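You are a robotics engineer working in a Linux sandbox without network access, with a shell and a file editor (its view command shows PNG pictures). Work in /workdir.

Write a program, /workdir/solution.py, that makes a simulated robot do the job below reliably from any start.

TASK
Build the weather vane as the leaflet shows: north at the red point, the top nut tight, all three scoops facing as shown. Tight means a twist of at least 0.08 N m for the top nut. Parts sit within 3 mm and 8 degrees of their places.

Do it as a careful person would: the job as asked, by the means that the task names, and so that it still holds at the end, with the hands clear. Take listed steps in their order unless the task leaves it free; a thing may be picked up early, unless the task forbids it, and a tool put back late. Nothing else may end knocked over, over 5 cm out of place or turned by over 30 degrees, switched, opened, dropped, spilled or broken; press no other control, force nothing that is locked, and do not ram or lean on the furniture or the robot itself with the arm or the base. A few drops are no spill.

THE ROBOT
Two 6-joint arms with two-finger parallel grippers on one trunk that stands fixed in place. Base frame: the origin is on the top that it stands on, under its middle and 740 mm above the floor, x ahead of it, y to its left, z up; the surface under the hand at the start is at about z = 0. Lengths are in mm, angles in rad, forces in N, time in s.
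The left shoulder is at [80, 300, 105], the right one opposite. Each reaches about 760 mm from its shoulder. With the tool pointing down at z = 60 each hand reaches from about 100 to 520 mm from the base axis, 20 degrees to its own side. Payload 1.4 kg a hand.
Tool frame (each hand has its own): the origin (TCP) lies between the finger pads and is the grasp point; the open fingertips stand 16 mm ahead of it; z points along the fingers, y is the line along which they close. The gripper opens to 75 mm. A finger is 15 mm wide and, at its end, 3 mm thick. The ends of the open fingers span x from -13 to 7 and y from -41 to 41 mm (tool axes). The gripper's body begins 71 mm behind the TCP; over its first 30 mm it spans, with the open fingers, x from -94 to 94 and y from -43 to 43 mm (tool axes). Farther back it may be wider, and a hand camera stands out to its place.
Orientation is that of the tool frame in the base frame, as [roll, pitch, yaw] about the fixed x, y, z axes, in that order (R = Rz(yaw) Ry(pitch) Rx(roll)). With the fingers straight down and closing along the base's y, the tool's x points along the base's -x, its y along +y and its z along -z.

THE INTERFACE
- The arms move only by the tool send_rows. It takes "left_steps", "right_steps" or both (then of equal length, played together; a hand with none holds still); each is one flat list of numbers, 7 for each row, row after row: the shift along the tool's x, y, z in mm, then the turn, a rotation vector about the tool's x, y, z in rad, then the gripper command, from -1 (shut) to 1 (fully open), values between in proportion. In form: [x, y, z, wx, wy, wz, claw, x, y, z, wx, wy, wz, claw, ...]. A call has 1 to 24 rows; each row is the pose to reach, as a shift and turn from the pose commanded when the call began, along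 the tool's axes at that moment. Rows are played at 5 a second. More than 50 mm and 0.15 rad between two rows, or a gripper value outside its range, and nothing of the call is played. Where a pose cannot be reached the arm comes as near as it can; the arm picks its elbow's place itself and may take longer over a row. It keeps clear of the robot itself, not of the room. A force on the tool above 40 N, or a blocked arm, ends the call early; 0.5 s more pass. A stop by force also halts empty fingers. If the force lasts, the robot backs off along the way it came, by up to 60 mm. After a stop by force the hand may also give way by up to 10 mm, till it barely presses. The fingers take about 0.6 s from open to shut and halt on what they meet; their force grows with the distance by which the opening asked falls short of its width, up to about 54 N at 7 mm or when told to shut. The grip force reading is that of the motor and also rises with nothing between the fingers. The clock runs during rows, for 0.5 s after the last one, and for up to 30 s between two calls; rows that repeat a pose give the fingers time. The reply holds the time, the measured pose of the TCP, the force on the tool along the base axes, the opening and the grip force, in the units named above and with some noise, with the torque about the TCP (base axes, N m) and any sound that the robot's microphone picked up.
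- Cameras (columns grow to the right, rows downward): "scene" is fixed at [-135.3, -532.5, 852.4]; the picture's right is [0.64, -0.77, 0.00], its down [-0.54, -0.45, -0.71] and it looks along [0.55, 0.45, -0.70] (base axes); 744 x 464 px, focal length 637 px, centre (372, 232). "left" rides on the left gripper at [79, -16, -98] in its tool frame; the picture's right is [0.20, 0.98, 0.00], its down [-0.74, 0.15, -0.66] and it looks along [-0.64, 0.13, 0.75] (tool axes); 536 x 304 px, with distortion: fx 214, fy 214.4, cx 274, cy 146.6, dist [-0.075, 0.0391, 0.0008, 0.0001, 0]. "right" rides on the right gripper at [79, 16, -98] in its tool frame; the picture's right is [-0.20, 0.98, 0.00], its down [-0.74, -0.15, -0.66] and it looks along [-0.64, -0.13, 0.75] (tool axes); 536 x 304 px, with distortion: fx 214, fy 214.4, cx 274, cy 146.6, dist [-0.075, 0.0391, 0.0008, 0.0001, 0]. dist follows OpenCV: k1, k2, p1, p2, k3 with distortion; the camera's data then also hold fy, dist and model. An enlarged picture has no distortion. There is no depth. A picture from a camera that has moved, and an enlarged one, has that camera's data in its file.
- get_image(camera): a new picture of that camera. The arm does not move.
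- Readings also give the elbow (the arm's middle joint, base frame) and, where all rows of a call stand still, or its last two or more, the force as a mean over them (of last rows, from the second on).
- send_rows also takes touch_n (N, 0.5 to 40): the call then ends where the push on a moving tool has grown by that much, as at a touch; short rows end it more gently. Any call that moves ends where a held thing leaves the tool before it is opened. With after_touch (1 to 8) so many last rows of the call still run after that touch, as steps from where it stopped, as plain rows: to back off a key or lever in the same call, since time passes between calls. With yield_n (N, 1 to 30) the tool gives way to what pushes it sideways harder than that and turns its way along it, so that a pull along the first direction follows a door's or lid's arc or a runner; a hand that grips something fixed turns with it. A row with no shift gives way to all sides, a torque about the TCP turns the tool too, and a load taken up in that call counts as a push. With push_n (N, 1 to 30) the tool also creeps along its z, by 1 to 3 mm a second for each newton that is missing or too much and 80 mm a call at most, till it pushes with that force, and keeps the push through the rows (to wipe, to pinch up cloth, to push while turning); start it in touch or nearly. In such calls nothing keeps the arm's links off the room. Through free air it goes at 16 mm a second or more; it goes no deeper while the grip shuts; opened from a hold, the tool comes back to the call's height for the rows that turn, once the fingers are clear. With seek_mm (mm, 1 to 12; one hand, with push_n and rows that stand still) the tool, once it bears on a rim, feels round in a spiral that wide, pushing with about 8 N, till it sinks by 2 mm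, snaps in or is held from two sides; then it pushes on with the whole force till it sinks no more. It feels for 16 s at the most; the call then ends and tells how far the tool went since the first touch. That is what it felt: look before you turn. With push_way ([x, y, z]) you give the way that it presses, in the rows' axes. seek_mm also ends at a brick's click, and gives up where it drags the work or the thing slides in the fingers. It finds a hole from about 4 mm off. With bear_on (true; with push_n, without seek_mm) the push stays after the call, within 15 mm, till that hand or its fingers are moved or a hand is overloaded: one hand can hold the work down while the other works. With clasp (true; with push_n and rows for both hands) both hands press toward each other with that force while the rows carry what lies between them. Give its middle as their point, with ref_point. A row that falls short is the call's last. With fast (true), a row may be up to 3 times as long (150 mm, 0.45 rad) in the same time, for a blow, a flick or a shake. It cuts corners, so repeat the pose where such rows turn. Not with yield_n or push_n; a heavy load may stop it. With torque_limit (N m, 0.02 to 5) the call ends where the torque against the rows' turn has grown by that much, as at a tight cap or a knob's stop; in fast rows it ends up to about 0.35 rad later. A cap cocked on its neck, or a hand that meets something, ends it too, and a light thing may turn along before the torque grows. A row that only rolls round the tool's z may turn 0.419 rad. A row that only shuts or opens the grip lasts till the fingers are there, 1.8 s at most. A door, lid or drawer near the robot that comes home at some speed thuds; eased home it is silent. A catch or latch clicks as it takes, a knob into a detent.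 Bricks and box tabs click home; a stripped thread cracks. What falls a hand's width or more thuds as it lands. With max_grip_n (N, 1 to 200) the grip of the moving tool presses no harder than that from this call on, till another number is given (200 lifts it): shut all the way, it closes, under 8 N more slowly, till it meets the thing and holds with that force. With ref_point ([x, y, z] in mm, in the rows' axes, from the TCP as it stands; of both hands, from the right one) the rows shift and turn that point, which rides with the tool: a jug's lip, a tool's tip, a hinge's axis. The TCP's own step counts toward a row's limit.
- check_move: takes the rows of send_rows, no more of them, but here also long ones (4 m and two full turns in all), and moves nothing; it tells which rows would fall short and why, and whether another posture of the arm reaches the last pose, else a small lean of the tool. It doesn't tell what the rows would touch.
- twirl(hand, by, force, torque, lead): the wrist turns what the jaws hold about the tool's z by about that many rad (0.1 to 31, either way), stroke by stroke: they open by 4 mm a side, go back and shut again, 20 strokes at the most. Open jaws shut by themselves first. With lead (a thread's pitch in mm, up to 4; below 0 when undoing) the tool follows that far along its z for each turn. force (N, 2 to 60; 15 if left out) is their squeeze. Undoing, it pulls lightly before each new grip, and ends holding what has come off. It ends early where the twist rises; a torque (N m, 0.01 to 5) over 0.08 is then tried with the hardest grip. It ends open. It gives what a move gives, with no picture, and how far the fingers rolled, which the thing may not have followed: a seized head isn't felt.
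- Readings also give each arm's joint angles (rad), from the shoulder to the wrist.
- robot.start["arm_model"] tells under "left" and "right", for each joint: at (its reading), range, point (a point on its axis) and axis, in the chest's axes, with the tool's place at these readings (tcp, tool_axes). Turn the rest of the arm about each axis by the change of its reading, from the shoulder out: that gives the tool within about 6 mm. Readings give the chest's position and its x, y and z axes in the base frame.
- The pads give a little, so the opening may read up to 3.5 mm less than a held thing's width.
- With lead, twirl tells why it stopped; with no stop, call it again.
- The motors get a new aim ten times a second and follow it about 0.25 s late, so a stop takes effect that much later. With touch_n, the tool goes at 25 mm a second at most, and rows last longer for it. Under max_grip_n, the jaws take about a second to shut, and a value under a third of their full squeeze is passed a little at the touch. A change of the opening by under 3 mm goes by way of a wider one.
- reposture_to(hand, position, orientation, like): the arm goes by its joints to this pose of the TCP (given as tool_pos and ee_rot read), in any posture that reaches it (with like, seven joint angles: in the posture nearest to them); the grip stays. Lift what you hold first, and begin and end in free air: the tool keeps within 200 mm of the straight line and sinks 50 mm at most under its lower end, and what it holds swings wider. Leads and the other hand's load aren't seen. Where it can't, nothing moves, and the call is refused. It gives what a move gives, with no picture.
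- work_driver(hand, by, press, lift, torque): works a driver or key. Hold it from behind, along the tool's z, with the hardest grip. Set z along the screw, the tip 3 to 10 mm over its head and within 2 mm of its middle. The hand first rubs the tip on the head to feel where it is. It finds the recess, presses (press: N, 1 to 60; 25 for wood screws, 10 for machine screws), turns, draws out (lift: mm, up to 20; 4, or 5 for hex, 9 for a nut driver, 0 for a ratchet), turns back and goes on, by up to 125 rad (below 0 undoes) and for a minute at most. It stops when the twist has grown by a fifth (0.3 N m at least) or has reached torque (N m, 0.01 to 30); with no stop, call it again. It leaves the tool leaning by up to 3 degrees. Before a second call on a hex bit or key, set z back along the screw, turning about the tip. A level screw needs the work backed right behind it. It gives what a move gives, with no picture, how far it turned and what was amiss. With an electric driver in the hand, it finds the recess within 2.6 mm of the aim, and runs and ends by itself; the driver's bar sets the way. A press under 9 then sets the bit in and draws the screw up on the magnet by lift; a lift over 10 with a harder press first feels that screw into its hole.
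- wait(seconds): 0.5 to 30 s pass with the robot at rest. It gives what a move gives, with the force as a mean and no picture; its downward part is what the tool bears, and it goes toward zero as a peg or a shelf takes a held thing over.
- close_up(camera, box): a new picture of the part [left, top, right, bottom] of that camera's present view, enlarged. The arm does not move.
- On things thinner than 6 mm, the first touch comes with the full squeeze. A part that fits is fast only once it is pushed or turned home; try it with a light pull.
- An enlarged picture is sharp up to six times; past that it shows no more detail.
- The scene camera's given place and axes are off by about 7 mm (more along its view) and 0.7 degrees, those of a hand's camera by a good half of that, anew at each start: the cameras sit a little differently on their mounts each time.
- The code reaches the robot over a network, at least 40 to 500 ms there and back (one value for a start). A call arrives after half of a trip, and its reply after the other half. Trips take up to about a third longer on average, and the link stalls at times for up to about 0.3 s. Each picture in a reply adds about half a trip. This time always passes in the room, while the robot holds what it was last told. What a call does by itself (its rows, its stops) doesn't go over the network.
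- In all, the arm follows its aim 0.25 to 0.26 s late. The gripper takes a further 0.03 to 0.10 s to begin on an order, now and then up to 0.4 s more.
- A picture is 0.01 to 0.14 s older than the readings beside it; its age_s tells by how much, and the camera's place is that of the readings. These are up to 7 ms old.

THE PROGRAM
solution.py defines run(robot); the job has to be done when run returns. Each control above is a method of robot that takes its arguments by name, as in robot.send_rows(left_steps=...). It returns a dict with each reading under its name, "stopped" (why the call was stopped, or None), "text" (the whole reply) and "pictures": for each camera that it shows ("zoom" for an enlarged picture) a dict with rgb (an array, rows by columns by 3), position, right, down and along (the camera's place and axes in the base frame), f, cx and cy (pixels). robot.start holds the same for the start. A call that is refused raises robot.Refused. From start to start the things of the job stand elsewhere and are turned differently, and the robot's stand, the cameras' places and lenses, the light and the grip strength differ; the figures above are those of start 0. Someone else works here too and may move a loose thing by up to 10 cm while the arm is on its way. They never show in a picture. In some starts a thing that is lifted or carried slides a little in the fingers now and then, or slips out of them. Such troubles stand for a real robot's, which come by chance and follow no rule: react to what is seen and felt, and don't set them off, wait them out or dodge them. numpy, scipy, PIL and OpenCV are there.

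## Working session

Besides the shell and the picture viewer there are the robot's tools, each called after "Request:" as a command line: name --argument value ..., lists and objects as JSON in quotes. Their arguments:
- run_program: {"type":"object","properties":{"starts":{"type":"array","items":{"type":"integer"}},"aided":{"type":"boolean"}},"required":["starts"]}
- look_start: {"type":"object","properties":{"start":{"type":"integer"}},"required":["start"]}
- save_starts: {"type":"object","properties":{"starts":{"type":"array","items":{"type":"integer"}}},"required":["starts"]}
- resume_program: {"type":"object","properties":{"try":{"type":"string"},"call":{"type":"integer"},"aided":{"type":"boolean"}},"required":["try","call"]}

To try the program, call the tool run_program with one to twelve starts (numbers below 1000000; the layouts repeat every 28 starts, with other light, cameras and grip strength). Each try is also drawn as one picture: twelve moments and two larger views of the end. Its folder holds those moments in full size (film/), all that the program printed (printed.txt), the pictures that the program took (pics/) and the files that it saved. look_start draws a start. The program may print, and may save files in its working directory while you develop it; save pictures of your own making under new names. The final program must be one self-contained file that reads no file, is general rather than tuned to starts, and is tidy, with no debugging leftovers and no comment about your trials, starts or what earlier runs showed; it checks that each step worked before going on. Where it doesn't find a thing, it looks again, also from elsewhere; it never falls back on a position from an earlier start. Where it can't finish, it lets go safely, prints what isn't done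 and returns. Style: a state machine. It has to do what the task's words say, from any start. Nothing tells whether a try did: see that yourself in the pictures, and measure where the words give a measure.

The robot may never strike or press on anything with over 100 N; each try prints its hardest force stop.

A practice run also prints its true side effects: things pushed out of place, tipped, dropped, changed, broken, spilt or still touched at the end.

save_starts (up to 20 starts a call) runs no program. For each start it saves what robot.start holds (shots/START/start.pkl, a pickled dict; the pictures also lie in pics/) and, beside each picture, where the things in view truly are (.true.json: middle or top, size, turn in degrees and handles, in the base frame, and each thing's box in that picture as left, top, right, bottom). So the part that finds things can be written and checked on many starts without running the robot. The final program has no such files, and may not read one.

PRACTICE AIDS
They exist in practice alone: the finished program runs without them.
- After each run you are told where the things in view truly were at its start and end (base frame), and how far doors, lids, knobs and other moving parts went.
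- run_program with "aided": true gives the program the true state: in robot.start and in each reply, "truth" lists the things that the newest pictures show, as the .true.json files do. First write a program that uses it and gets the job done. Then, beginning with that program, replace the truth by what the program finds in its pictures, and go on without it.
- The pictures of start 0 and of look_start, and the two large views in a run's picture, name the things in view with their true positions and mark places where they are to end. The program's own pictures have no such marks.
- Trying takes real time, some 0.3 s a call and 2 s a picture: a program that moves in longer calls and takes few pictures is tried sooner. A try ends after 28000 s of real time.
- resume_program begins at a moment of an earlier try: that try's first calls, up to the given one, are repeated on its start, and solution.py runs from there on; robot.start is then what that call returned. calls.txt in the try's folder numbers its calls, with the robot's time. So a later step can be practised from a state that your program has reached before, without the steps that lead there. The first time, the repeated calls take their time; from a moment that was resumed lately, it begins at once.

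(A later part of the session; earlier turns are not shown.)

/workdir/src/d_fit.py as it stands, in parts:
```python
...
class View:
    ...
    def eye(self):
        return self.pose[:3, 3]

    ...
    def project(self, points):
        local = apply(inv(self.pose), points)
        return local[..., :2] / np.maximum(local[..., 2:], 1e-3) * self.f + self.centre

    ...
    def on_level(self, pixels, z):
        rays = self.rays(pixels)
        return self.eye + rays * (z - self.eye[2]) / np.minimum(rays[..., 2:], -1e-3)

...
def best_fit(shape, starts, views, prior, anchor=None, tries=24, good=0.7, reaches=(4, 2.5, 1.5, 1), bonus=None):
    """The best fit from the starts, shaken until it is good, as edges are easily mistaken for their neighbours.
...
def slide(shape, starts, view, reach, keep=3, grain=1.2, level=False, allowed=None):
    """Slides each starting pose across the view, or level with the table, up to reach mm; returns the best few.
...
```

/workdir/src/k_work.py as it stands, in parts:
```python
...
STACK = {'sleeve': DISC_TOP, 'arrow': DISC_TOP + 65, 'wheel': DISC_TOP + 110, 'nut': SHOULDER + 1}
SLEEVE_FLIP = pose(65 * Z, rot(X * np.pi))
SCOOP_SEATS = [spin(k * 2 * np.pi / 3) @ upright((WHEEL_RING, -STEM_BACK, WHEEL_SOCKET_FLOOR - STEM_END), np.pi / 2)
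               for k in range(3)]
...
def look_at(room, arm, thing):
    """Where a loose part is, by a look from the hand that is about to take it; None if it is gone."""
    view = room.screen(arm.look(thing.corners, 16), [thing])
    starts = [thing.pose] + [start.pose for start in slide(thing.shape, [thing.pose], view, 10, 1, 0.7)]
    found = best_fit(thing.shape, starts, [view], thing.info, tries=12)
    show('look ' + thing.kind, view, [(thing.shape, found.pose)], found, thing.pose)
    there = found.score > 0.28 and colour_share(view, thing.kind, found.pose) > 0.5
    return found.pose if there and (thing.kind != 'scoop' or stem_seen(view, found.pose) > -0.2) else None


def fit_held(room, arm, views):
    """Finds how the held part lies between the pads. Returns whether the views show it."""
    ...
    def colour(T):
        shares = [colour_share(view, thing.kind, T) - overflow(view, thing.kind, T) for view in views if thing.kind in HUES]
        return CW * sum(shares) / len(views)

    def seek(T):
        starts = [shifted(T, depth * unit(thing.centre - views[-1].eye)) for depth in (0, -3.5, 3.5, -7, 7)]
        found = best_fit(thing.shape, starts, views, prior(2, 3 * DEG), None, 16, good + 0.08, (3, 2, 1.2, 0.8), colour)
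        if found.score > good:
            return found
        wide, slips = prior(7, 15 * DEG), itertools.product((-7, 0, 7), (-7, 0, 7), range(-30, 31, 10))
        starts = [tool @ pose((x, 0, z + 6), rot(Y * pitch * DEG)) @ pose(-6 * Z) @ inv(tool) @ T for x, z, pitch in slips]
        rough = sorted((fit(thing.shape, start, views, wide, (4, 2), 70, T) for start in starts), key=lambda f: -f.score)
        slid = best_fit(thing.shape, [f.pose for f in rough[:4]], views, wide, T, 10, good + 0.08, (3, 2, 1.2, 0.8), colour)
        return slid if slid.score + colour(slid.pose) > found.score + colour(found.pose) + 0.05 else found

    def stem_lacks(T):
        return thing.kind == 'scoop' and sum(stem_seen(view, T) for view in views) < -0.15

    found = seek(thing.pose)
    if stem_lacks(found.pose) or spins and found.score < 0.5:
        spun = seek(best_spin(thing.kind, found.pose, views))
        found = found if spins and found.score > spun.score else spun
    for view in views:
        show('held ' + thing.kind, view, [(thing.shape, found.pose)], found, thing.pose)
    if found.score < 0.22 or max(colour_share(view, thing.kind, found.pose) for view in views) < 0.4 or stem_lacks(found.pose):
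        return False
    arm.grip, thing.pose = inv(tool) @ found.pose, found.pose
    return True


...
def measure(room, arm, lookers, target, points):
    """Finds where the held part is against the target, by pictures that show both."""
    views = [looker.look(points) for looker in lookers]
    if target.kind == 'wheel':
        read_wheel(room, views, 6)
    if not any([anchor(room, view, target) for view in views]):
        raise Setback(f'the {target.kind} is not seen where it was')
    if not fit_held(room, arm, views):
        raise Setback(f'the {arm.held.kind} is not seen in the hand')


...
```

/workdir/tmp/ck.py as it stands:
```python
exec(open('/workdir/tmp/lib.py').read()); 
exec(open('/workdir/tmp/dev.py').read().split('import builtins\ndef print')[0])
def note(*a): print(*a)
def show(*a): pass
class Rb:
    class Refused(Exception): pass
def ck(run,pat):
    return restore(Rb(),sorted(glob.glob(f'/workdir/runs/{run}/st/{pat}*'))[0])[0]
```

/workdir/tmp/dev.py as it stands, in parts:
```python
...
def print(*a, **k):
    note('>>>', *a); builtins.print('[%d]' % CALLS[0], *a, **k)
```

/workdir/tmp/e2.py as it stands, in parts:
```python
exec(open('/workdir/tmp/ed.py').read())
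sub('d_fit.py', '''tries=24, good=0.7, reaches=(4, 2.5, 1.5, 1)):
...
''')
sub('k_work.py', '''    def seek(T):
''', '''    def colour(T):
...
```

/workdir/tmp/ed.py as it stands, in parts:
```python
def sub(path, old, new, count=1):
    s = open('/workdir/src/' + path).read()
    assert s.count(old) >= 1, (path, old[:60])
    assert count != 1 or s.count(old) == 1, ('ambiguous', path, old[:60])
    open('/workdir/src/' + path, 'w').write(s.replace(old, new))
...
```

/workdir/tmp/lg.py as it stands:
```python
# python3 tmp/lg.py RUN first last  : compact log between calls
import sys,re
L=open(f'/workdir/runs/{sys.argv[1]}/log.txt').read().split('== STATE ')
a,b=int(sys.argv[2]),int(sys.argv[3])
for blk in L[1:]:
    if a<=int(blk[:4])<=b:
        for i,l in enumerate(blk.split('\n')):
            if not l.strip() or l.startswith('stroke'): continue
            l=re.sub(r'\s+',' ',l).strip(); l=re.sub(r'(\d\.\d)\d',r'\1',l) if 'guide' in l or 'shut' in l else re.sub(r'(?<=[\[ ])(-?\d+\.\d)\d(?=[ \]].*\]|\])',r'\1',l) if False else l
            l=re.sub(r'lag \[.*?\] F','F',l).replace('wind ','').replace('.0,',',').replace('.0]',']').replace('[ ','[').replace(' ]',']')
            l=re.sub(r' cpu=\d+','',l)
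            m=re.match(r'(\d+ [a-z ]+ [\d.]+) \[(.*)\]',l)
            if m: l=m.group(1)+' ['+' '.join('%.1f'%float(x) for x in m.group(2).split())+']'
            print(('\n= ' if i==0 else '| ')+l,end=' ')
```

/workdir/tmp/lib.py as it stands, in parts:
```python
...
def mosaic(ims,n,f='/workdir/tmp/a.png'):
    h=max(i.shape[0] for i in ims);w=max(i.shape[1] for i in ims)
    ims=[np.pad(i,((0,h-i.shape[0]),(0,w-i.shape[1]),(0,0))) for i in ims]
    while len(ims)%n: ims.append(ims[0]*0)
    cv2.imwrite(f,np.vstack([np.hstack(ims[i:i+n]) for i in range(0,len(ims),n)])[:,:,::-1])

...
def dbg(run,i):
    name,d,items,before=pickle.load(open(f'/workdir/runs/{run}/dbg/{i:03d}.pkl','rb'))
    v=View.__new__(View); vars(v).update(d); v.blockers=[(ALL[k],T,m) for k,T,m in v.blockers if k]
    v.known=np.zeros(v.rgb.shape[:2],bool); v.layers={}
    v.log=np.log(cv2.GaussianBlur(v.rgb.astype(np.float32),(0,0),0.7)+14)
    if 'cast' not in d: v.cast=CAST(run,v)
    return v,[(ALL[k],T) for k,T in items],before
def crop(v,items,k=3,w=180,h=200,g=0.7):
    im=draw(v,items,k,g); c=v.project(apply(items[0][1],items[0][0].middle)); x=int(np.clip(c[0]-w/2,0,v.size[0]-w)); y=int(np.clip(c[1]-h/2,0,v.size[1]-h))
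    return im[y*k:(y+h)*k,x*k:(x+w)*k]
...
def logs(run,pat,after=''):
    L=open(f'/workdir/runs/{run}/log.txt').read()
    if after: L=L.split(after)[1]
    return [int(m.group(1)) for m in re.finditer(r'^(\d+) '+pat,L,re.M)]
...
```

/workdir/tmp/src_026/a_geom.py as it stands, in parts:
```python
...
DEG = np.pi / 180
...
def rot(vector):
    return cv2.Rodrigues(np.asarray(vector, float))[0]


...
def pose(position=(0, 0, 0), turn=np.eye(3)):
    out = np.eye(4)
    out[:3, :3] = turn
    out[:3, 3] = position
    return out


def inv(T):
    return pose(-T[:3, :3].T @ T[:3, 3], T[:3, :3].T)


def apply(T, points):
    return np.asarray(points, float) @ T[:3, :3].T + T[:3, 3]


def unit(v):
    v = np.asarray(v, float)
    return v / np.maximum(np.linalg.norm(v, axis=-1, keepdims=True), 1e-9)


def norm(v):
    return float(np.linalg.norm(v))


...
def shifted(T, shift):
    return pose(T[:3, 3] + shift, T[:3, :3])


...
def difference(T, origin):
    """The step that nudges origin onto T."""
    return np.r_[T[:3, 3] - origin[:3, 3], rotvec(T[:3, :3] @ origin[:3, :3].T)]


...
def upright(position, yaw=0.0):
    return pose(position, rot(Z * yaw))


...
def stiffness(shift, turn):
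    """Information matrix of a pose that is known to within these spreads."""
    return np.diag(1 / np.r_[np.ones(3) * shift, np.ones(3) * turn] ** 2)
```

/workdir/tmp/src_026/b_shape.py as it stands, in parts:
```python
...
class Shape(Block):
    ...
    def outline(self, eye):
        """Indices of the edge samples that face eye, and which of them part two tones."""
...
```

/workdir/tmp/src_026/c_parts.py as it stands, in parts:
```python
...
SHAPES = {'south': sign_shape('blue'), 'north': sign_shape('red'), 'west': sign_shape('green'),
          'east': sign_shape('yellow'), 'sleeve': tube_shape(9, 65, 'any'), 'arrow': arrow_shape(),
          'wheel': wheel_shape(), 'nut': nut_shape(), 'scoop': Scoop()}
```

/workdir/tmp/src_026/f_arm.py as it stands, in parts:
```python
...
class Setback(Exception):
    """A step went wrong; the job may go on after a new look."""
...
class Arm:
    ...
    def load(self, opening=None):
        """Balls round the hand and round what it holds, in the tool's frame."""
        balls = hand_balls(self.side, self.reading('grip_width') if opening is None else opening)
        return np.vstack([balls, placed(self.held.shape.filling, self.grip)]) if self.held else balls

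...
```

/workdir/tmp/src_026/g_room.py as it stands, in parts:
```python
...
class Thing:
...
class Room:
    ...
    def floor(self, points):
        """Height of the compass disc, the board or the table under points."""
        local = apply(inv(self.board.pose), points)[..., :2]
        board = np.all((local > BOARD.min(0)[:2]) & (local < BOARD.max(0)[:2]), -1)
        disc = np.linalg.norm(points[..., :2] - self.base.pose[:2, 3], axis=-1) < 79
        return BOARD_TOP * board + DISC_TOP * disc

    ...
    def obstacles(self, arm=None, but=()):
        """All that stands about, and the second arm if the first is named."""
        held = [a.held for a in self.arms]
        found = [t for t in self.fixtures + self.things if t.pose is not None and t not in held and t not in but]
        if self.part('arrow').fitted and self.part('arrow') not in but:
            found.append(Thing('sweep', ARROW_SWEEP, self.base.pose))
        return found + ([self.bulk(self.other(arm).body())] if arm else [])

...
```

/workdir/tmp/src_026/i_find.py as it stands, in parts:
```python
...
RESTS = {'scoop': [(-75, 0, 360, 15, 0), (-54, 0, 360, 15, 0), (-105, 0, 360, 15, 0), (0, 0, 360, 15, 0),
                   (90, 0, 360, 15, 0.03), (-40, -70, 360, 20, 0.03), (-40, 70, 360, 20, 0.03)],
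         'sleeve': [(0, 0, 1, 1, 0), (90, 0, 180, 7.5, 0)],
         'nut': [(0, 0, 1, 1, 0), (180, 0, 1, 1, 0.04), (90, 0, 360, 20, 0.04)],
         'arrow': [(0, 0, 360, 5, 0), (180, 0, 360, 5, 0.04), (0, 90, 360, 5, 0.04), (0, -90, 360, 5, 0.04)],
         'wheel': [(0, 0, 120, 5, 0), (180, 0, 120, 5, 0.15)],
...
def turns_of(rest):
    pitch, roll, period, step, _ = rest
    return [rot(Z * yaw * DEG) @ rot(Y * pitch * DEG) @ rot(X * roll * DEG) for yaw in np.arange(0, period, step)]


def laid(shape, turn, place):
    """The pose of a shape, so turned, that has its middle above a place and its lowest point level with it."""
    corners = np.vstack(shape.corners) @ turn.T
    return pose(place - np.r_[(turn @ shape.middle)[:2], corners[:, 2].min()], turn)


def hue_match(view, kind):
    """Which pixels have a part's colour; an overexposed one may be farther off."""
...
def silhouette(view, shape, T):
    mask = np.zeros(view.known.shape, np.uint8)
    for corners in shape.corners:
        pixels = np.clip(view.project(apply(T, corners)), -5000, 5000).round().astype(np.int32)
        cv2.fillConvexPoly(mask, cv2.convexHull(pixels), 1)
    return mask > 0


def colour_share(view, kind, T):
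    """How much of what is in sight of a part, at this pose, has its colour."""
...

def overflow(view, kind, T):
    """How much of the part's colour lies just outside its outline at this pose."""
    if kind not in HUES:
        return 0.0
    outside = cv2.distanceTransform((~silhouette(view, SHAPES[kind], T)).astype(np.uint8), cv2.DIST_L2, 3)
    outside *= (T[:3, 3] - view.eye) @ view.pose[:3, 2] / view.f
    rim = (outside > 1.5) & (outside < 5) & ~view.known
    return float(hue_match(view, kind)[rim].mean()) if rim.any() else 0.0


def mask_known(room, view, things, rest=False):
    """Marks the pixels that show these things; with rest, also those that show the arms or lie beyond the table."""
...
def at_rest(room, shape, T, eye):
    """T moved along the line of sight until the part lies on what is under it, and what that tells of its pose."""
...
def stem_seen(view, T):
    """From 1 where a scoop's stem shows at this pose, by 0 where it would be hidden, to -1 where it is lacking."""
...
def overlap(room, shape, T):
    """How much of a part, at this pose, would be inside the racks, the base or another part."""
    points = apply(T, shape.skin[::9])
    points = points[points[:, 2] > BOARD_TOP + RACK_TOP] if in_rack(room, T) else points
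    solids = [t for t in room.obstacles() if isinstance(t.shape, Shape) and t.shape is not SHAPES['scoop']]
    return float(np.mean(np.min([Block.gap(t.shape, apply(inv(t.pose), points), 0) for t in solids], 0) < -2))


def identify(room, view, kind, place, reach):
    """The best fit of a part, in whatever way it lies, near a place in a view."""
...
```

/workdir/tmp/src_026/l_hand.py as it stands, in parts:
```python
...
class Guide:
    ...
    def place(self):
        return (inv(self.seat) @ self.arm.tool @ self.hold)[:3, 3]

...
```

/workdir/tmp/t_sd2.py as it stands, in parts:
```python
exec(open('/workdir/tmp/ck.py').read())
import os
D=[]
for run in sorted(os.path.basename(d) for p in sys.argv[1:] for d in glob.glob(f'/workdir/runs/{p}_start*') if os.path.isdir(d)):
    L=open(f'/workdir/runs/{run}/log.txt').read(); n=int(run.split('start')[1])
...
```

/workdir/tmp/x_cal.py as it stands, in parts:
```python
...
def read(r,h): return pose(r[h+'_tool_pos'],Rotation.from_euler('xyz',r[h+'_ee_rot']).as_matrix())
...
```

```bash
cd /workdir && python3 tmp/lg.py 026_start164 470 503 | cut -c1-520; python3 tmp/mo.py 026_start164 4 0.9 164 165 166 167 168 170 171 173; sed -n 110,273p src/i_find.py
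```

```text
= 0470_prepare_scoop t=934 | plan scoop right cost 3.8 lean 119 turn 0.0 plan_relay 
= 0470_take_scoop t=934 | 164 look scoop 0.45 [-0.7 1.8 -0.9 0.2 -0.5 0.8] | [479 t950] shut F [0.7 0.2 0] w 38.2 30.3 
= 0480_carry_scoop t=952 | truth 481 scoop [490, -282, 39] 61.0 108 | 165 held scoop 0.52 [-0.1 -0.0 0.3 1.0 0.0 -0.2] 
= 0481_put_down_scoop t=952 | [485 t969] guide [0 -1] h=-1.6 F [1.7 5.7 1.6] w 38.2 29.3 [1.5 -2.2 -1.4 -0.1 -0. -0.2] | [486 t970] guide [0. -0.] h=-1.1 F [0.9 0.7 1.9] w 38.2 29.7 [1.6 -2.0 -0.6 -0.1 -0. -0.2] 
= 0488_locate_scoop t=974 | truth 490 scoop [243, 279, 19] 150.0 75 | 166 lead scoop 0.47 [4.4 3.8 13.6 -76.2 -46.8 -100.8] 
= 0490_prepare_scoop t=976 | plan scoop left cost 0.3 lean 60 turn 0.0 plan 
= 0490_take_scoop t=976 | 167 look scoop 0.65 [-0.8 -0.2 0.5 -0.2 -0.1 -0.3] | [500 t998] shut F [0. 0.1 0.1] w 38.2 29.9 
= 0501_carry_scoop t=1000 | truth 502 scoop [239, 280, 38] 151.0 76 | 168 held scoop 0.46 [-1.3 -0.6 -0.0 4.2 8.7 0.5] 
= 0502_put_down_scoop t=1000 | [504 t1008] guide [0 -1] h=-3.6 F [2.7 0.1 0.2] w 37.4 26.6 [-3.8 -0.0 0.6 -0.2 1.0 0.2] | [505 t1010] guide [0. -0.] h=-3.1 F [0.2 0.3 0.3] w 37.4 26.3 [-3.3 -0.0 0.6 -0.2 0.9 0.2] | >>> Setback: the scoop had to be laid down again. 
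    allowed, shape = functools.partial(room.in_the_open, view.eye), SHAPES[kind]
    edges = np.max([view.edges(1.0, 0, sector) for sector in range(0, 8, 2)], 0) > 0.45
    points = view.on_level(np.argwhere(edges)[:, ::-1], 20)
    local = np.abs(apply(inv(room.board.pose), points) - room.board.shape.middle) - room.board.shape.half
    points = points[(np.abs(local[:, :2].max(1)) > 10) & (np.linalg.norm(points - view.eye, axis=1) < 600) & allowed(points)]
    cells, members = np.unique(np.round(points[:, :2] / 80), axis=0, return_inverse=True)
    counts = np.bincount(members.ravel(), 0.15 + 0.85 * allowed(points, [room.leaflet]))
    cells, places = 80 * cells[np.argsort(-counts)[:np.sum(counts > 8)]], []
    for rest in (rest for rest in RESTS[kind] if fallen or not rest[4]):
        found = []
        for cell in cells[:max(8, 300 // len(turns_of(rest)))]:
            starts = [laid(shape, turn, np.r_[cell, room.floor(np.r_[cell, 0])]) for turn in turns_of(rest)]
            found += slide(shape, starts, view, 52, 1, 2.0, True, allowed)
        for lead in sorted(found, key=lambda f: -f.score)[:3]:
            places.append((lead.score - rest[4] - 0.08 * (kind == 'sleeve' and rest[0] != 0), apply(lead.pose, shape.middle)))
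    places = [place for score, place in sorted(places, key=lambda entry: -entry[0]) if score > 0.3]
    return [place for i, place in enumerate(places) if all(norm(place - other) > 25 for other in places[:i])][:3]


def in_rack(room, T):
    """Whether a part stands upright in a slot of the racks."""
    return T[2, 2] > 0.96 and abs(apply(inv(room.racks.pose), T[:3, 3])[0] - RACK_X) < 11 and \
        room.racks.shape.gap(apply(inv(room.racks.pose), np.r_[T[:2, 3], BOARD_TOP + RACK_TOP][None]), 10)[0] < 2


def at_rest(room, shape, T, eye):
    """T moved along the line of sight until the part lies on what is under it, and what that tells of its pose."""
    standing = shape is SHAPES['scoop'] and T[2, 2] > 0.9
    if standing:
        T = pose(T[:3, 3], swing(T[:3, 2], Z) @ T[:3, :3])
    sight, plugged = unit(apply(T, shape.middle) - eye), in_rack(room, T)
    for _ in range(2):
        corners = apply(T, np.vstack(shape.corners))
        T = shifted(T, sight * (corners[:, 2] - room.floor(corners) - RACK_FLOOR * plugged).min() / max(-sight[2], 0.3))
    propped = np.ptp([room.floor(corners + 8 * way) for way in (X, -X, Y, -Y)]) > 0
    propped |= min(t.shape.gap(apply(inv(t.pose), corners), 10).min() for t in (room.racks, room.base)) < 8
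    height, tilt = (2.5, 3) if plugged or standing else (6, 8) if propped else (1.5, 1.5)
    if shape is SHAPES['scoop'] and not standing:
        height, tilt = max(height, 2.5), 20
    return T, stiffness((8, 8, height), np.array([tilt, tilt, 15]) * DEG)


def stem_seen(view, T):
    """From 1 where a scoop's stem shows at this pose, by 0 where it would be hidden, to -1 where it is lacking."""
    points = apply(T, np.linspace([STEM_BACK, 0, STEM_END + 1], [STEM_BACK, 0, -20], 18))
    sights, hue = unit(points - view.eye), np.array(HUES['scoop'])
    shown = (np.linalg.norm(np.cross(sights, T[:3, 3] - view.eye), axis=1) > 21) & view.sees(points)
    bands = points + np.array([0, -7, 7])[:, None, None] * unit(np.cross(sights, T[:3, 2]))
    stem, *beside = view.sample(view.chroma, view.project(bands)) @ hue / (hue @ hue)
    excess = stem - np.minimum(np.maximum(*beside), 0.45)
    return float(np.clip(excess / 0.09 - 1, -1, 1) @ shown / len(points))


def best_spin(kind, T, views):
    """T turned about the axis of a cup or hub until what stands out from it suits the views."""
    if kind == 'scoop':
        spins = [T @ pose(turn=rot(X * angle * DEG)) for angle in range(0, 360, 4)]
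        shown = np.array([sum(stem_seen(view, P) for view in views) for P in spins])
        return spins[np.argmax(shown + (np.roll(shown, 1) + np.roll(shown, -1)) / 2)]
    found = slide(SHAPES[kind], [T @ spin(angle * DEG) for angle in range(-60, 61, 2)], views[-1], 3, 1, 0.8)
    return pose(T[:3, 3], found[0].pose[:3, :3]) if found else T


def overlap(room, shape, T):
    """How much of a part, at this pose, would be inside the racks, the base or another part."""
    points = apply(T, shape.skin[::9])
    points = points[points[:, 2] > BOARD_TOP + RACK_TOP] if in_rack(room, T) else points
    solids = [t for t in room.obstacles() if isinstance(t.shape, Shape) and t.shape is not SHAPES['scoop']]
    return float(np.mean(np.min([Block.gap(t.shape, apply(inv(t.pose), points), 0) for t in solids], 0) < -2))


def identify(room, view, kind, place, reach):
    """The best fit of a part, in whatever way it lies, near a place in a view."""
    shape, fits = SHAPES[kind], []

    def attempt(start, oddness, tries):
        anchor, prior = at_rest(room, shape, start, view.eye)
        found = best_fit(shape, [anchor], [view], prior, tries=tries, reaches=(5, 3, 1.5, 1))
        found.info = found.info + prior
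        merit = found.score * min(1, found.share / 0.45) + (0.3 * stem_seen(view, found.pose) if kind == 'scoop' else 0)
        merit -= oddness + 0.6 * overflow(view, kind, found.pose) + overlap(room, shape, found.pose)
        fits.append((merit - 0.01 * abs(difference(found.pose, anchor)[2]), oddness, found))
        fits.sort(key=lambda entry: -entry[0])

    for rest in RESTS[kind]:
        starts = [laid(shape, turn, np.r_[place[:2], room.floor(place)]) for turn in turns_of(rest)]
        middle = apply(starts[0], shape.middle)
        starts = [shifted(T, view.on_level(view.project(place), middle[2]) - middle) for T in starts]
        for start in slide(shape, starts, view, reach, 2 if rest[4] else 3, 1.5, True):
            attempt(start.pose, rest[4], 0 if rest[4] else 2)
    if not fits:
        return Fit(np.eye(4))
    if kind == 'scoop':
        for T in [found.pose for _, _, found in fits[:3]]:
            attempt(best_spin(kind, T, [view]), 0, 3)
    attempt(fits[0][2].pose, fits[0][1], 10)
    return fits[0][2]


def follow_lead(room, arm, thing, place, reach):
    """Enlarges the picture round a place, and takes the thing to be there if that bears it out."""
    size = 2 * norm(thing.shape.half) + reach
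    thing.pose = None
    view = room.screen(arm.look(place + box(size, size, 1.6 * thing.shape.half[2]), 0))
    mask_known(room, view, [t for t in room.obstacles() if t in room.things])
    found = identify(room, view, thing.kind, place, reach)
    show('lead ' + thing.kind, view, [(thing.shape, found.pose)], found, upright(place))
    needed = {'sleeve': (0.55, 0.45, 0.55), 'arrow': (0.42, 0.3, 0.4), 'wheel': (0.42, 0.3, 0.4)}.get(thing.kind, (0.33, 0, 0.33))
    if (np.greater((found.score, found.least, found.share), needed).all() and colour_share(view, thing.kind, found.pose) > 0.55
            and overflow(view, thing.kind, found.pose) < 0.17 and overlap(room, thing.shape, found.pose) < 0.15):
        thing.note(found)
    return thing.pose is not None


def search_picture(room, arm, fallen):
    """Takes a picture and follows up all that may be a missing part in it."""
    view = room.screen(arm.look())
    show('survey', view, [])
    mask_known(room, view, [thing for thing in room.obstacles() if thing in room.things], True)
    for kind in (*HUES, 'arrow', 'wheel', 'sleeve'):
        if kind == 'arrow':
            mask_known(room, view, [room.racks] if fallen else [room.racks, room.base])
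        for thing in [t for t in room.things if t.kind == kind and t.pose is None]:
            leads = coloured_leads(room, view, kind) if kind in HUES else plain_leads(room, view, kind, fallen)
            if not any(follow_lead(room, arm, thing, place, 28) for place in leads):
                break
            mask_known(room, view, [thing])
    return view


def survey(room, wanted, fallen, near=None):
    """Looks over the whole table, beginning near a place, until the wanted things are found."""
    ys = room.board.pose[1, 3] + np.linspace(30 - WIDEST, WIDEST - 30, 24)
    unseen = np.array([(x, y, 25) for x in np.linspace(NEAREST + 20, FARTHEST - 30, 10) for y in ys])
    unseen = unseen[room.gaps(unseen[:, None], np.zeros(1), room.obstacles(but=[room.board, room.racks])) > 12]
    for _ in range(12):
        if not len(unseen) or all(thing.pose is not None for thing in wanted):
            return
        close = np.linalg.norm(unseen[:, None] - unseen, axis=2) < 190
        best = close.sum(1).argmax() if near is None else np.linalg.norm(unseen - near, axis=1).argmin()
        patch, middle, near = unseen[close[best]], unseen[best], None
        arm = room.arms[int(middle[1] + room.random.uniform(-60, 60) < 0)]
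        room.send_away(room.other(arm))
        eyes, _, elevation, distance = room.around(patch.mean(0), (260, 400), (45 * DEG, 85 * DEG))
        costs = np.abs(distance - 340) / 300 + np.abs(elevation - 65 * DEG) + room.random.uniform(0, 0.3, len(eyes))
        done = np.linalg.norm(unseen - middle, axis=1) < 60
        if room.visit(arm, patch, eyes, costs, margin=22):
            view = search_picture(room, arm, fallen)
            rays = unseen - view.eye
            done |= view.sees(unseen, 25) & (np.linalg.norm(rays, axis=1) < 520) & (unit(rays)[:, 2] < -0.6)
        unseen = unseen[~done]


def inspect(room, thing):
    """Looks at a loose part from close by; if it is not there, it counts as missing."""
    centre, size = thing.centre, norm(thing.shape.half)
    points = thinned(thing.corners, 12) + 3 * Z
    for arm in sorted(room.arms, key=lambda a: norm(centre[:2] - [60, 300 * a.side])):
        eyes, _, elevation, distance = room.around(centre, (150 + size / 2, 300), (30 * DEG, 80 * DEG))
        flat = np.abs(unit(eyes - centre) @ thing.pose[:3, 0]) < 0.4
        costs = distance / 200 + np.abs(elevation - 55 * DEG) + flat * (thing.kind in (*SIGNS, 'scoop'))
        if room.visit(arm, points, eyes, costs, margin=18, subject=[thing]):
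            return follow_lead(room, arm, thing, centre, 24)
    return True
```

View /workdir/tmp/a.png

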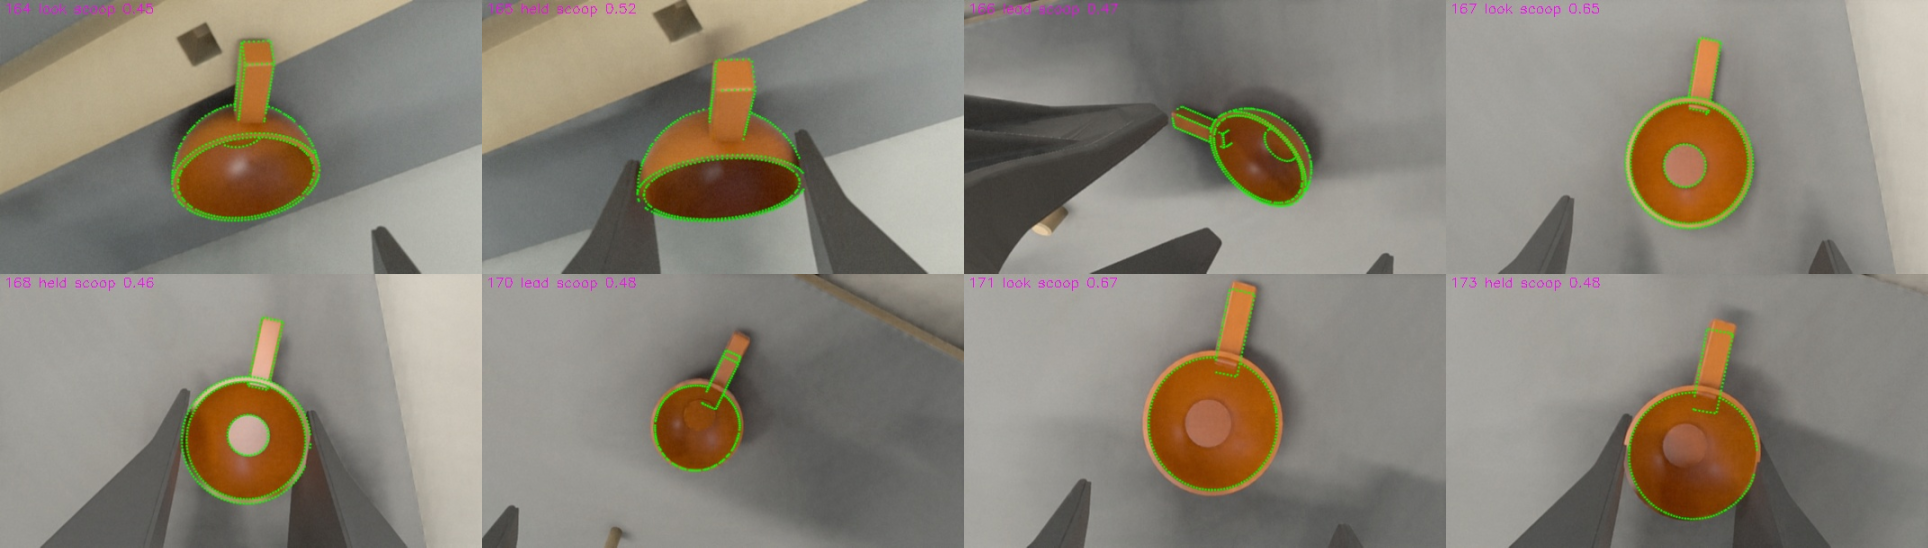

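```bash
cd /workdir && cat > tmp/t_fl.py <<'E'
exec(open('/workdir/tmp/ck.py').read())
import os
sh=SHAPES['scoop']; FLIP=pose((-3,0,0),rot(Z*np.pi))
def edge_over(view,T,lo,hi):
    outside = cv2.distanceTransform((~silhouette(view, sh, T)).astype(np.uint8), cv2.DIST_L2, 3)*(T[:3, 3] - view.eye) @ view.pose[:3, 2:3][:,0] / view.f if 0 else cv2.distanceTransform((~silhouette(view, sh, T)).astype(np.uint8), cv2.DIST_L2, 3)*float((T[:3, 3] - view.eye) @ view.pose[:3, 2]) / view.f
    rim=(outside>lo)&(outside<hi); return hue_match(view,'scoop')[rim].mean()
for run in sorted(os.path.basename(d) for p in sys.argv[1:] for d in glob.glob(f'/workdir/runs/{p}_start*') if os.path.isdir(d)):
    for i in logs(run,'(lead|look) scoop'):
        v,items,before=dbg(run,i); T=items[0][1]; c=T[:3,0]@unit(v.eye-T[:3,3])
        if abs(c)<0.8: continue
        sight=unit(T[:3,3]-v.eye); out=[]
        for P in (T,):
            a=best_fit(sh,[T],[v],stiffness(4,8*DEG),tries=0)
        if a.score<0.3: continue
        M=np.eye(3)-2*np.outer(sight,sight); F=pose(T[:3,3],M@T[:3,:3]@np.diag([-1,1,1])@np.diag([1,1,1])); F=F@pose(turn=rot(Z*np.pi)) if F[:3,0]@sight*(T[:3,0]@sight)>0 else F
        b=best_fit(sh,[shifted(F,d*sight) for d in (0,-10,10)],[v],stiffness(8,10*DEG),tries=4)
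        print(run[-3:],i,'cos %.2f'%c,'own %.2f'%a.score,'ov %.2f'%edge_over(v,a.pose,0.4,1.6),'| flip %.2f'%b.score,'ov %.2f'%edge_over(v,b.pose,0.4,1.6),'cos %.2f'%(b.pose[:3,0]@-sight),flush=True)
E
python3 tmp/t_fl.py 026 > tmp/o1.txt & python3 tmp/t_fl.py 025 > tmp/o2.txt; wait; cat tmp/o1.txt tmp/o2.txt | sort -k4 -n | awk '{print $1,$2,$4,$6,$8,"|",$11,$13}' | column -c 200
```

```text
bash: column: command not found
```

```bash
cd /workdir && cat tmp/o1.txt tmp/o2.txt | sort -k4 -n | awk '{print $1"/"$2,$4,$6,$8,"|",$11,$13}' | paste - - - - 
```

```text
164/172 -0.98 0.58 0.70 | 0.65 0.00	164/171 -0.97 0.64 0.73 | 0.67 0.00	115/167 -0.96 0.46 0.00 | 0.28 0.00	116/178 -0.96 0.48 0.00 | 0.33 0.00
116/179 -0.96 0.48 0.00 | 0.30 0.00	121/265 -0.96 0.60 0.00 | 0.33 0.01	155/143 -0.96 0.47 0.06 | 0.35 0.10	115/166 -0.95 0.47 0.00 | 0.29 0.00
119/174 -0.95 0.48 0.00 | 0.36 0.00	122/204 -0.95 0.50 0.00 | 0.33 0.00	125/177 -0.95 0.42 0.00 | 0.34 0.00	167/219 -0.95 0.56 0.00 | 0.37 0.00
121/262 -0.94 0.55 0.00 | 0.33 0.01	123/22 -0.90 0.55 0.54 | 0.44 0.34	156/160 -0.87 0.61 0.00 | 0.31 0.00	164/170 -0.87 0.47 0.66 | 0.36 0.24
121/263 -0.85 0.69 0.00 | 0.35 0.02	141/220 -0.85 0.56 0.00 | 0.31 0.00	166/190 -0.85 0.62 0.01 | 0.34 0.00	115/201 -0.83 0.53 0.00 | 0.31 0.00
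117/177 -0.83 0.60 0.00 | 0.33 0.00	121/22 -0.82 0.52 0.70 | 0.35 0.57	116/157 0.80 0.54 0.00 | 0.44 0.01	159/183 0.81 0.55 0.00 | 0.43 0.03
167/19 0.81 0.44 0.00 | 0.36 0.47	160/181 0.82 0.57 0.00 | 0.41 0.04	167/177 0.82 0.49 0.00 | 0.48 0.02	123/2 0.83 0.53 0.04 | 0.38 0.57
124/152 0.83 0.43 0.00 | 0.41 0.32	126/229 0.83 0.60 0.00 | 0.50 0.02	126/183 0.84 0.70 0.00 | 0.52 0.00	155/189 0.84 0.55 0.00 | 0.43 0.28
166/168 0.84 0.50 0.00 | 0.42 0.01	112/4 0.85 0.48 0.04 | 0.38 0.30	119/133 0.85 0.61 0.00 | 0.48 0.02	122/2 0.85 0.57 0.01 | 0.43 0.44
140/4 0.85 0.55 0.02 | 0.38 0.28	166/148 0.85 0.51 0.00 | 0.40 0.04	124/194 0.86 0.47 0.00 | 0.39 0.53	141/161 0.86 0.51 0.02 | 0.40 0.28
159/2 0.86 0.45 0.03 | 0.38 0.23	159/20 0.86 0.46 0.01 | 0.48 0.28	112/3 0.87 0.49 0.03 | 0.36 0.42	121/197 0.87 0.48 0.00 | 0.35 0.14
123/186 0.87 0.59 0.00 | 0.39 0.01	126/2 0.87 0.56 0.05 | 0.42 0.45	141/164 0.87 0.53 0.02 | 0.40 0.27	155/167 0.87 0.57 0.00 | 0.37 0.07
155/191 0.87 0.52 0.00 | 0.38 0.16	162/190 0.87 0.47 0.00 | 0.37 0.56	164/143 0.87 0.49 0.00 | 0.43 0.07	164/163 0.87 0.40 0.18 | 0.27 0.30
167/171 0.87 0.48 0.00 | 0.32 0.15	167/174 0.87 0.49 0.01 | 0.31 0.31	122/185 0.88 0.52 0.00 | 0.39 0.14	124/191 0.88 0.48 0.00 | 0.39 0.13
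140/205 0.88 0.60 0.00 | 0.44 0.11	140/3 0.88 0.55 0.02 | 0.41 0.39	159/164 0.88 0.48 0.00 | 0.36 0.13	166/170 0.88 0.52 0.00 | 0.39 0.14
117/138 0.89 0.55 0.00 | 0.41 0.09	121/196 0.89 0.44 0.03 | 0.38 0.30	156/22 0.89 0.42 0.04 | 0.35 0.31	119/153 0.90 0.55 0.00 | 0.46 0.08
161/213 0.90 0.55 0.00 | 0.50 0.07	125/157 0.91 0.50 0.03 | 0.49 0.07	160/155 0.91 0.53 0.06 | 0.41 0.33	160/201 0.91 0.55 0.00 | 0.38 0.34
161/152 0.91 0.50 0.08 | 0.45 0.32	122/183 0.92 0.50 0.01 | 0.43 0.16	140/183 0.92 0.54 0.02 | 0.43 0.16	155/165 0.92 0.54 0.00 | 0.43 0.04
117/136 0.93 0.56 0.00 | 0.52 0.37	117/158 0.94 0.61 0.00 | 0.54 0.05	125/2 0.94 0.54 0.00 | 0.45 0.17	161/155 0.94 0.60 0.01 | 0.46 0.41
119/155 0.95 0.72 0.00 | 0.57 0.39	121/268 0.95 0.47 0.01 | 0.30 0.22	122/237 0.95 0.68 0.00 | 0.53 0.41	122/241 0.95 0.64 0.00 | 0.53 0.41
124/173 0.95 0.44 0.00 | 0.34 0.00	125/158 0.95 0.66 0.00 | 0.51 0.11	160/202 0.95 0.72 0.00 | 0.52 0.40	123/145 0.96 0.53 0.00 | 0.46 0.00
140/184 0.96 0.65 0.00 | 0.53 0.00	141/165 0.96 0.55 0.00 | 0.46 0.00	141/200 0.96 0.57 0.00 | 0.43 0.00	156/185 0.96 0.50 0.00 | 0.43 0.03
119/135 0.97 0.63 0.00 | 0.52 0.00	121/288 0.97 0.49 0.00 | 0.45 0.47	124/153 0.97 0.50 0.00 | 0.43 0.02	124/196 0.97 0.46 0.00 | 0.40 0.00
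126/163 0.97 0.57 0.00 | 0.51 0.00	140/226 0.97 0.65 0.00 | 0.54 0.00	162/192 0.97 0.51 0.00 | 0.48 0.01	164/144 0.97 0.48 0.00 | 0.41 0.00
167/178 0.97 0.52 0.00 | 0.48 0.00	162/168 0.98 0.56 0.10 | 0.42 0.11	122/165 0.99 0.61 0.00 | 0.50 0.00	125/197 0.99 0.57 0.00 | 0.53 0.00
126/233 0.99 0.60 0.00 | 0.66 0.68	156/165 0.99 0.59 0.00 | 0.48 0.00	159/185 0.99 0.59 0.00 | 0.70 0.52	164/167 0.99 0.65 0.00 | 0.63 0.66
164/260 0.99 0.54 0.00 | 0.71 0.60	164/281 0.99 0.57 0.00 | 0.61 0.57	166/21 0.99 0.45 0.01 | 0.53 0.06	116/139 1.00 0.60 0.00 | 0.51 0.00
116/159 1.00 0.63 0.00 | 0.70 0.40	160/156 1.00 0.69 0.00 | 0.70 0.52	160/162 1.00 0.65 0.00 | 0.69 0.28	161/153 1.00 0.64 0.00 | 0.71 0.16
161/156 1.00 0.69 0.00 | 0.68 0.31	162/147 1.00 0.56 0.00 | 0.69 0.33	166/149 1.00 0.60 0.00 | 0.62 0.23	
```

```bash
cd /workdir && cat > tmp/e3.py <<'E'
exec(open('/workdir/tmp/ed.py').read())
sub('i_find.py','''def overflow(view, kind, T):
    """How much of the part's colour lies just outside its outline at this pose."""''','''def overflow(view, kind, T, inner=1.5, outer=5.0):
    """How much of the part's colour lies in a band just outside its outline at this pose."""''')
sub('i_find.py','(outside > 1.5) & (outside < 5)','(outside > inner) & (outside < outer)')
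sub('i_find.py','''def best_spin(''','''def rim_missed(view, T):
    """Seen from the front, the inner edge of a scoop's rim passes for its dome; the rim then lies outside the outline."""
    return overflow(view, 'scoop', T, 0.4, 1.6)


def best_spin(''')
sub('i_find.py','''        merit = found.score * min(1, found.share / 0.45) + (0.3 * stem_seen(view, found.pose) if kind == 'scoop' else 0)
        merit -= oddness + 0.6 * overflow(view, kind, found.pose) + overlap(room, shape, found.pose)
        fits.append((merit - 0.01 * abs(difference(found.pose, anchor)[2]), oddness, found))''','''        T = found.pose
        merit = found.score * min(1, found.share / 0.45) - 0.01 * abs(difference(T, anchor)[2])
        merit -= oddness + 0.6 * overflow(view, kind, T) + overlap(room, shape, T)
        if kind == 'scoop':
            facing = T[:3, 0] @ unit(view.eye - T[:3, 3])
            merit += 0.3 * stem_seen(view, T) - 0.5 * rim_missed(view, T) + 0.06 * max(facing, 0) ** 2
        fits.append((merit, oddness, found))''')
sub('k_work.py','''    there = found.score > 0.28 and colour_share(view, thing.kind, found.pose) > 0.5
    return found.pose if there and (thing.kind != 'scoop' or stem_seen(view, found.pose) > -0.2) else None''','''    there = found.score > 0.28 and colour_share(view, thing.kind, found.pose) > 0.5
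    mistaken = thing.kind == 'scoop' and (stem_seen(view, found.pose) < -0.2 or rim_missed(view, found.pose) > 0.45)
    return found.pose if there and not mistaken else None''')
sub('k_work.py','''        return CW * sum(shares) / len(views)
''','''        return CW * sum(shares) / len(views)

    def better(found, rival, margin):
        return rival if rival.score + colour(rival.pose) > found.score + colour(found.pose) + margin else found
''')
sub('k_work.py','''        slid = best_fit(thing.shape, [f.pose for f in rough[:4]], views, wide, T, 10, good + 0.08, (3, 2, 1.2, 0.8), colour)
        return slid if slid.score + colour(slid.pose) > found.score + colour(found.pose) + 0.05 else found
''','''        slid = best_fit(thing.shape, [f.pose for f in rough[:4]], views, wide, T, 10, good + 0.08, (3, 2, 1.2, 0.8), colour)
        return better(found, slid, 0.05)
''')
sub('k_work.py','''    found = seek(thing.pose)
''','''    found = seek(thing.pose)
    if thing.kind == 'scoop' and len(views) > 1 and found.score < 0.42:
        found = better(found, seek(thing.pose @ SCOOP_FLIP), 0.1)
''')
sub('k_work.py','''SCOOP_SEATS = ''','''SCOOP_FLIP = upright(-3 * X, np.pi)
SCOOP_SEATS = ''')
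sub('k_work.py','''    if not fit_held(room, arm, views):
        raise Setback(f'the {arm.held.kind} is not seen in the hand')
''','''    grip = arm.grip
    if not fit_held(room, arm, views):
        raise Setback(f'the {arm.held.kind} is not seen in the hand')
    if norm(difference(arm.grip, grip)[3:]) > 22 * DEG and arm.held.kind not in STACK or arm.grip[:3, 2] @ grip[:3, 2] < 0.9:
        raise Setback(f'the {arm.held.kind} lies otherwise in the hand than was thought')
''')
E
python3 tmp/e3.py; cat > tmp/t_sf.py <<'E'
exec(open('/workdir/tmp/ck.py').read())
D=pickle.load(open('tmp/held.pkl','rb')); kinds=sys.argv[1].split(','); part,parts=map(int,sys.argv[2].split('/'))
class R: screen=staticmethod(lambda v,b=():v)
class A: empty=False
CW=float(sys.argv[3]); 
for kind in kinds:
    E=[]; E0=[]; t=time.time(); out=[]
    for d in [d for d in D if d['kind']==kind and d['truth'] is not None][part::parts]:
        vs=[dbg(d['run'],i) for i in d['ids']]; a=A(); a.grip=d['grip']; a.tool=vs[0][2]@inv(a.grip); a.held=Thing(d['kind'],SHAPES[d['kind']])
        ok=fit_held(R,a,[v[0] for v in vs]); T=a.held.pose
        e,e0=[(apply(P,SHAPES[kind].middle)-d['truth'])@d['seat'][:3,:3] for P in (T,d['T'])]
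        if abs(e0).max()<10: E.append(e); E0.append(e0)
        if max(np.abs(e).max(),np.abs(e0).max())>2.5 or not ok: out.append('%s/%d %s>%s%s'%(d['run'][-3:],d['ids'][0],e0.round().astype(int),e.round().astype(int),'' if ok else 'NO'))
    print(kind,len(E),np.sqrt(np.mean(np.square(E0),0)),'->',np.sqrt(np.mean(np.square(E),0)),'%.0fs'%(time.time()-t),*out,flush=True)
E
export OMP_NUM_THREADS=1 OPENBLAS_NUM_THREADS=1; (timeout 560 python3 tmp/t_sf.py scoop 0/2 1 > tmp/o1.txt 2>&1 &  timeout 560 python3 tmp/t_sf.py north,nut,east 0/2 1 > tmp/o2.txt 2>&1; wait); cat tmp/o1.txt tmp/o2.txt
```

```text
scoop 72 [1.23 1.07 0.94] -> [1.26 1.08 0.95] 152s 115/207 [-4 -1  0]>[-4 -1  0] 121/203 [-2  1  0]>[ 4 -1  0] 124/208 [ 1 -1 -4]>[ 1 -1 -4] 140/196 [-3  2  1]>[-3  2  1] 140/217 [ 3  2 -2]>[ 3  2 -2] 140/238 [0 3 1]>[0 3 1] 141/212 [1 3 0]>[1 3 0] 155/203 [ 2 -1 -3]>[ 2 -1 -3] 159/197 [ 3  0 -2]>[ 3  0 -2] 161/176 [-1 -3  1]>[-1 -3  1] 164/184 [-14   0  -1]>[ 3  0 -1] 164/198 [-18  -1  -1]>[ 2 -1  0] 164/220 [-16  -1  -1]>[1 0 1] 164/234 [-16  -4  -3]>[ 1 -1 -1] 164/248 [-16  -2  -1]>[-13   0  -3]
north 27 [0.54 0.51 0.41] -> [0.54 0.51 0.41] 35s
nut 24 [0.56 0.87 0.75] -> [0.55 0.86 0.59] 21s 113/129 [-2 -3  2]>[-2 -3  2]
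east 24 [0.38 0.29 0.34] -> [0.4  0.29 0.34] 31s
```

```bash
cd /workdir && python3 - <<'E'
exec(open('/workdir/tmp/ed.py').read())
sub('k_work.py','return CW * sum(shares)','return sum(shares)')
E
cat > tmp/t_id.py <<'E'
exec(open('/workdir/tmp/ck.py').read())
import os
n=0; ims=[]
for run in sorted(os.path.basename(d) for p in sys.argv[1:] for d in glob.glob(f'/workdir/runs/{p}_start*') if os.path.isdir(d)):
    L=open(f'/workdir/runs/{run}/log.txt').read()
    for blk in L.split('== STATE ')[1:]:
        for m in re.finditer(r'^(\d+) lead scoop (\S+)',blk,re.M):
            i=int(m.group(1)); v,items,before=dbg(run,i); T=items[0][1]; c=T[:3,0]@unit(v.eye-T[:3,3])
            if float(m.group(2))<0.3 or (abs(c)<0.8 and i%3): continue
            room=ck(run,blk.split()[0]).room; place=before[:3,3]
            for t in room.things:
                if t.kind=='scoop' and t.pose is not None and norm(t.centre-place)<30: t.pose=None
            mask_known(room,v,[t for t in room.obstacles() if t in room.things])
            f=identify(room,v,'scoop',place,26); n+=1; d=difference(f.pose,T)
            if norm(d[3:])>20*DEG or norm(d[:3])>6:
                print(run[-3:],i,'%.2f>%.2f'%(float(m.group(2)),f.score),'cos %.2f>%.2f'%(c,f.pose[:3,0]@unit(v.eye-f.pose[:3,3])),round(norm(d[3:])/DEG),flush=True)
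                ims+=[crop(v,[(SHAPES['scoop'],P)],1,220,220) for P in (T,f.pose)]
print(n)
if ims: mosaic(ims,8,'/workdir/tmp/id_%s.png'%sys.argv[1])
E
export OMP_NUM_THREADS=1 OPENBLAS_NUM_THREADS=1; (timeout 560 python3 tmp/t_id.py 025 > tmp/o1.txt 2>&1 &  timeout 560 python3 tmp/t_id.py 026 > tmp/o2.txt 2>&1; wait); cat tmp/o1.txt tmp/o2.txt
```

```text
121 22 0.47>0.42 cos -0.82>0.93 169
123 22 0.56>0.49 cos -0.90>0.96 176
40
159 21 0.38>0.48 cos -0.66>0.69 164
164 170 0.48>0.35 cos -0.87>-0.58 83
51
```

```bash
cd /workdir && python3 -c "
import cv2,numpy as np
a,b=[cv2.imread('tmp/id_%s.png'%n)[:,:880] for n in ('025','026')]
cv2.imwrite('tmp/a.png',cv2.resize(np.hstack([a,b]),None,fx=1.1,fy=1.1))"
```

```text
(no output)
```

View /workdir/tmp/a.png

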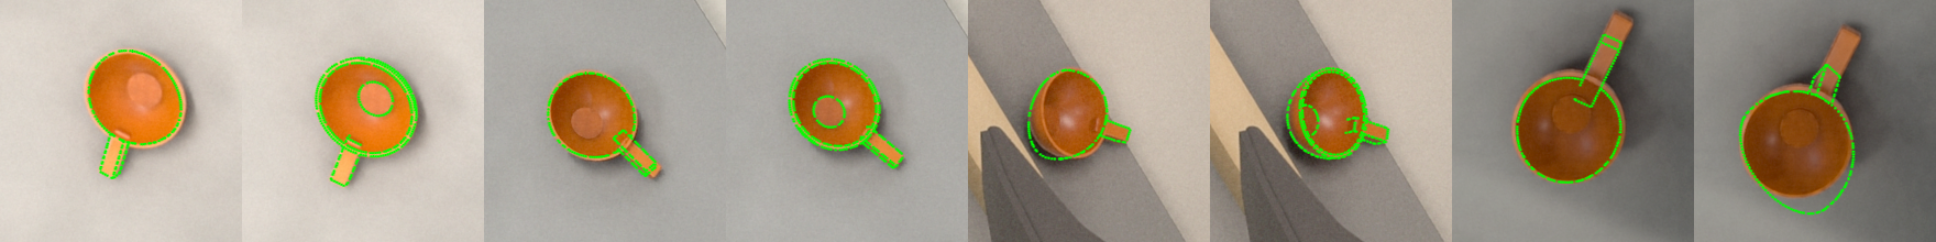

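```bash
cd /workdir && cat > tmp/t1.py <<'E'
exec(open('/workdir/tmp/ck.py').read())
run='026_start164'; v,items,before=dbg(run,170); room=ck(run,'0510_locate').room; place=before[:3,3]; sh=SHAPES['scoop']
for t in room.things:
    if t.kind=='scoop' and t.pose is not None and norm(t.centre-place)<30: t.pose=None
ims=[]; print(place, v.eye)
for rest in RESTS['scoop'][:4]:
    starts = [laid(sh, turn, np.r_[place[:2], room.floor(place)]) for turn in turns_of(rest)]
    middle = apply(starts[0], sh.middle)
    starts = [shifted(T, v.on_level(v.project(place), middle[2]) - middle) for T in starts]
    for s in slide(sh, starts, v, 26, 3, 1.5, True):
        anchor, prior = at_rest(room, sh, s.pose, v.eye)
        f = best_fit(sh, [anchor], [v], prior, tries=2, reaches=(5, 3, 1.5, 1)); T=f.pose
        print(rest[0],'%.2f %.2f'%(s.score,f.score),'stem %.2f rim %.2f ov %.2f col %.2f'%(stem_seen(v,T),rim_missed(v,T),overflow(v,'scoop',T),colour_share(v,'scoop',T)),difference(T,anchor)[2])
        ims.append(crop(v,[(sh,T)],1,220,220))
mosaic(ims,6)
E
python3 tmp/t1.py
```

```text
[240.   280.    19.07] [121.53 258.03 198.64]
-75 0.83 0.46 stem -0.64 rim 0.13 ov 0.10 col 0.98 0.801744412809672
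-75 0.72 0.46 stem -1.00 rim 0.10 ov 0.11 col 0.98 0.8846764018689584
-75 0.71 0.46 stem -1.00 rim 0.08 ov 0.10 col 0.97 0.9137529538187401
-54 0.70 0.45 stem -0.84 rim 0.14 ov 0.10 col 0.98 -5.5893916103854195
-54 0.68 0.44 stem -0.91 rim 0.14 ov 0.10 col 0.97 -5.576230636798179
-54 0.65 0.47 stem -0.98 rim 0.04 ov 0.04 col 0.97 -5.620195723489729
-105 0.75 0.47 stem -0.55 rim 0.05 ov 0.04 col 0.98 0.9142022562739847
-105 0.74 0.46 stem -0.61 rim 0.05 ov 0.04 col 0.98 0.8556675790690313
-105 0.73 0.47 stem -0.60 rim 0.05 ov 0.04 col 0.98 0.8874300301384288
0 0.65 0.24 stem 0.00 rim 0.15 ov 0.08 col 0.99 -0.7942941324644082
0 0.65 0.33 stem 0.39 rim 0.27 ov 0.06 col 1.00 -1.6885176869225305
0 0.65 0.34 stem 0.50 rim 0.27 ov 0.05 col 0.98 -1.162257160783227
```

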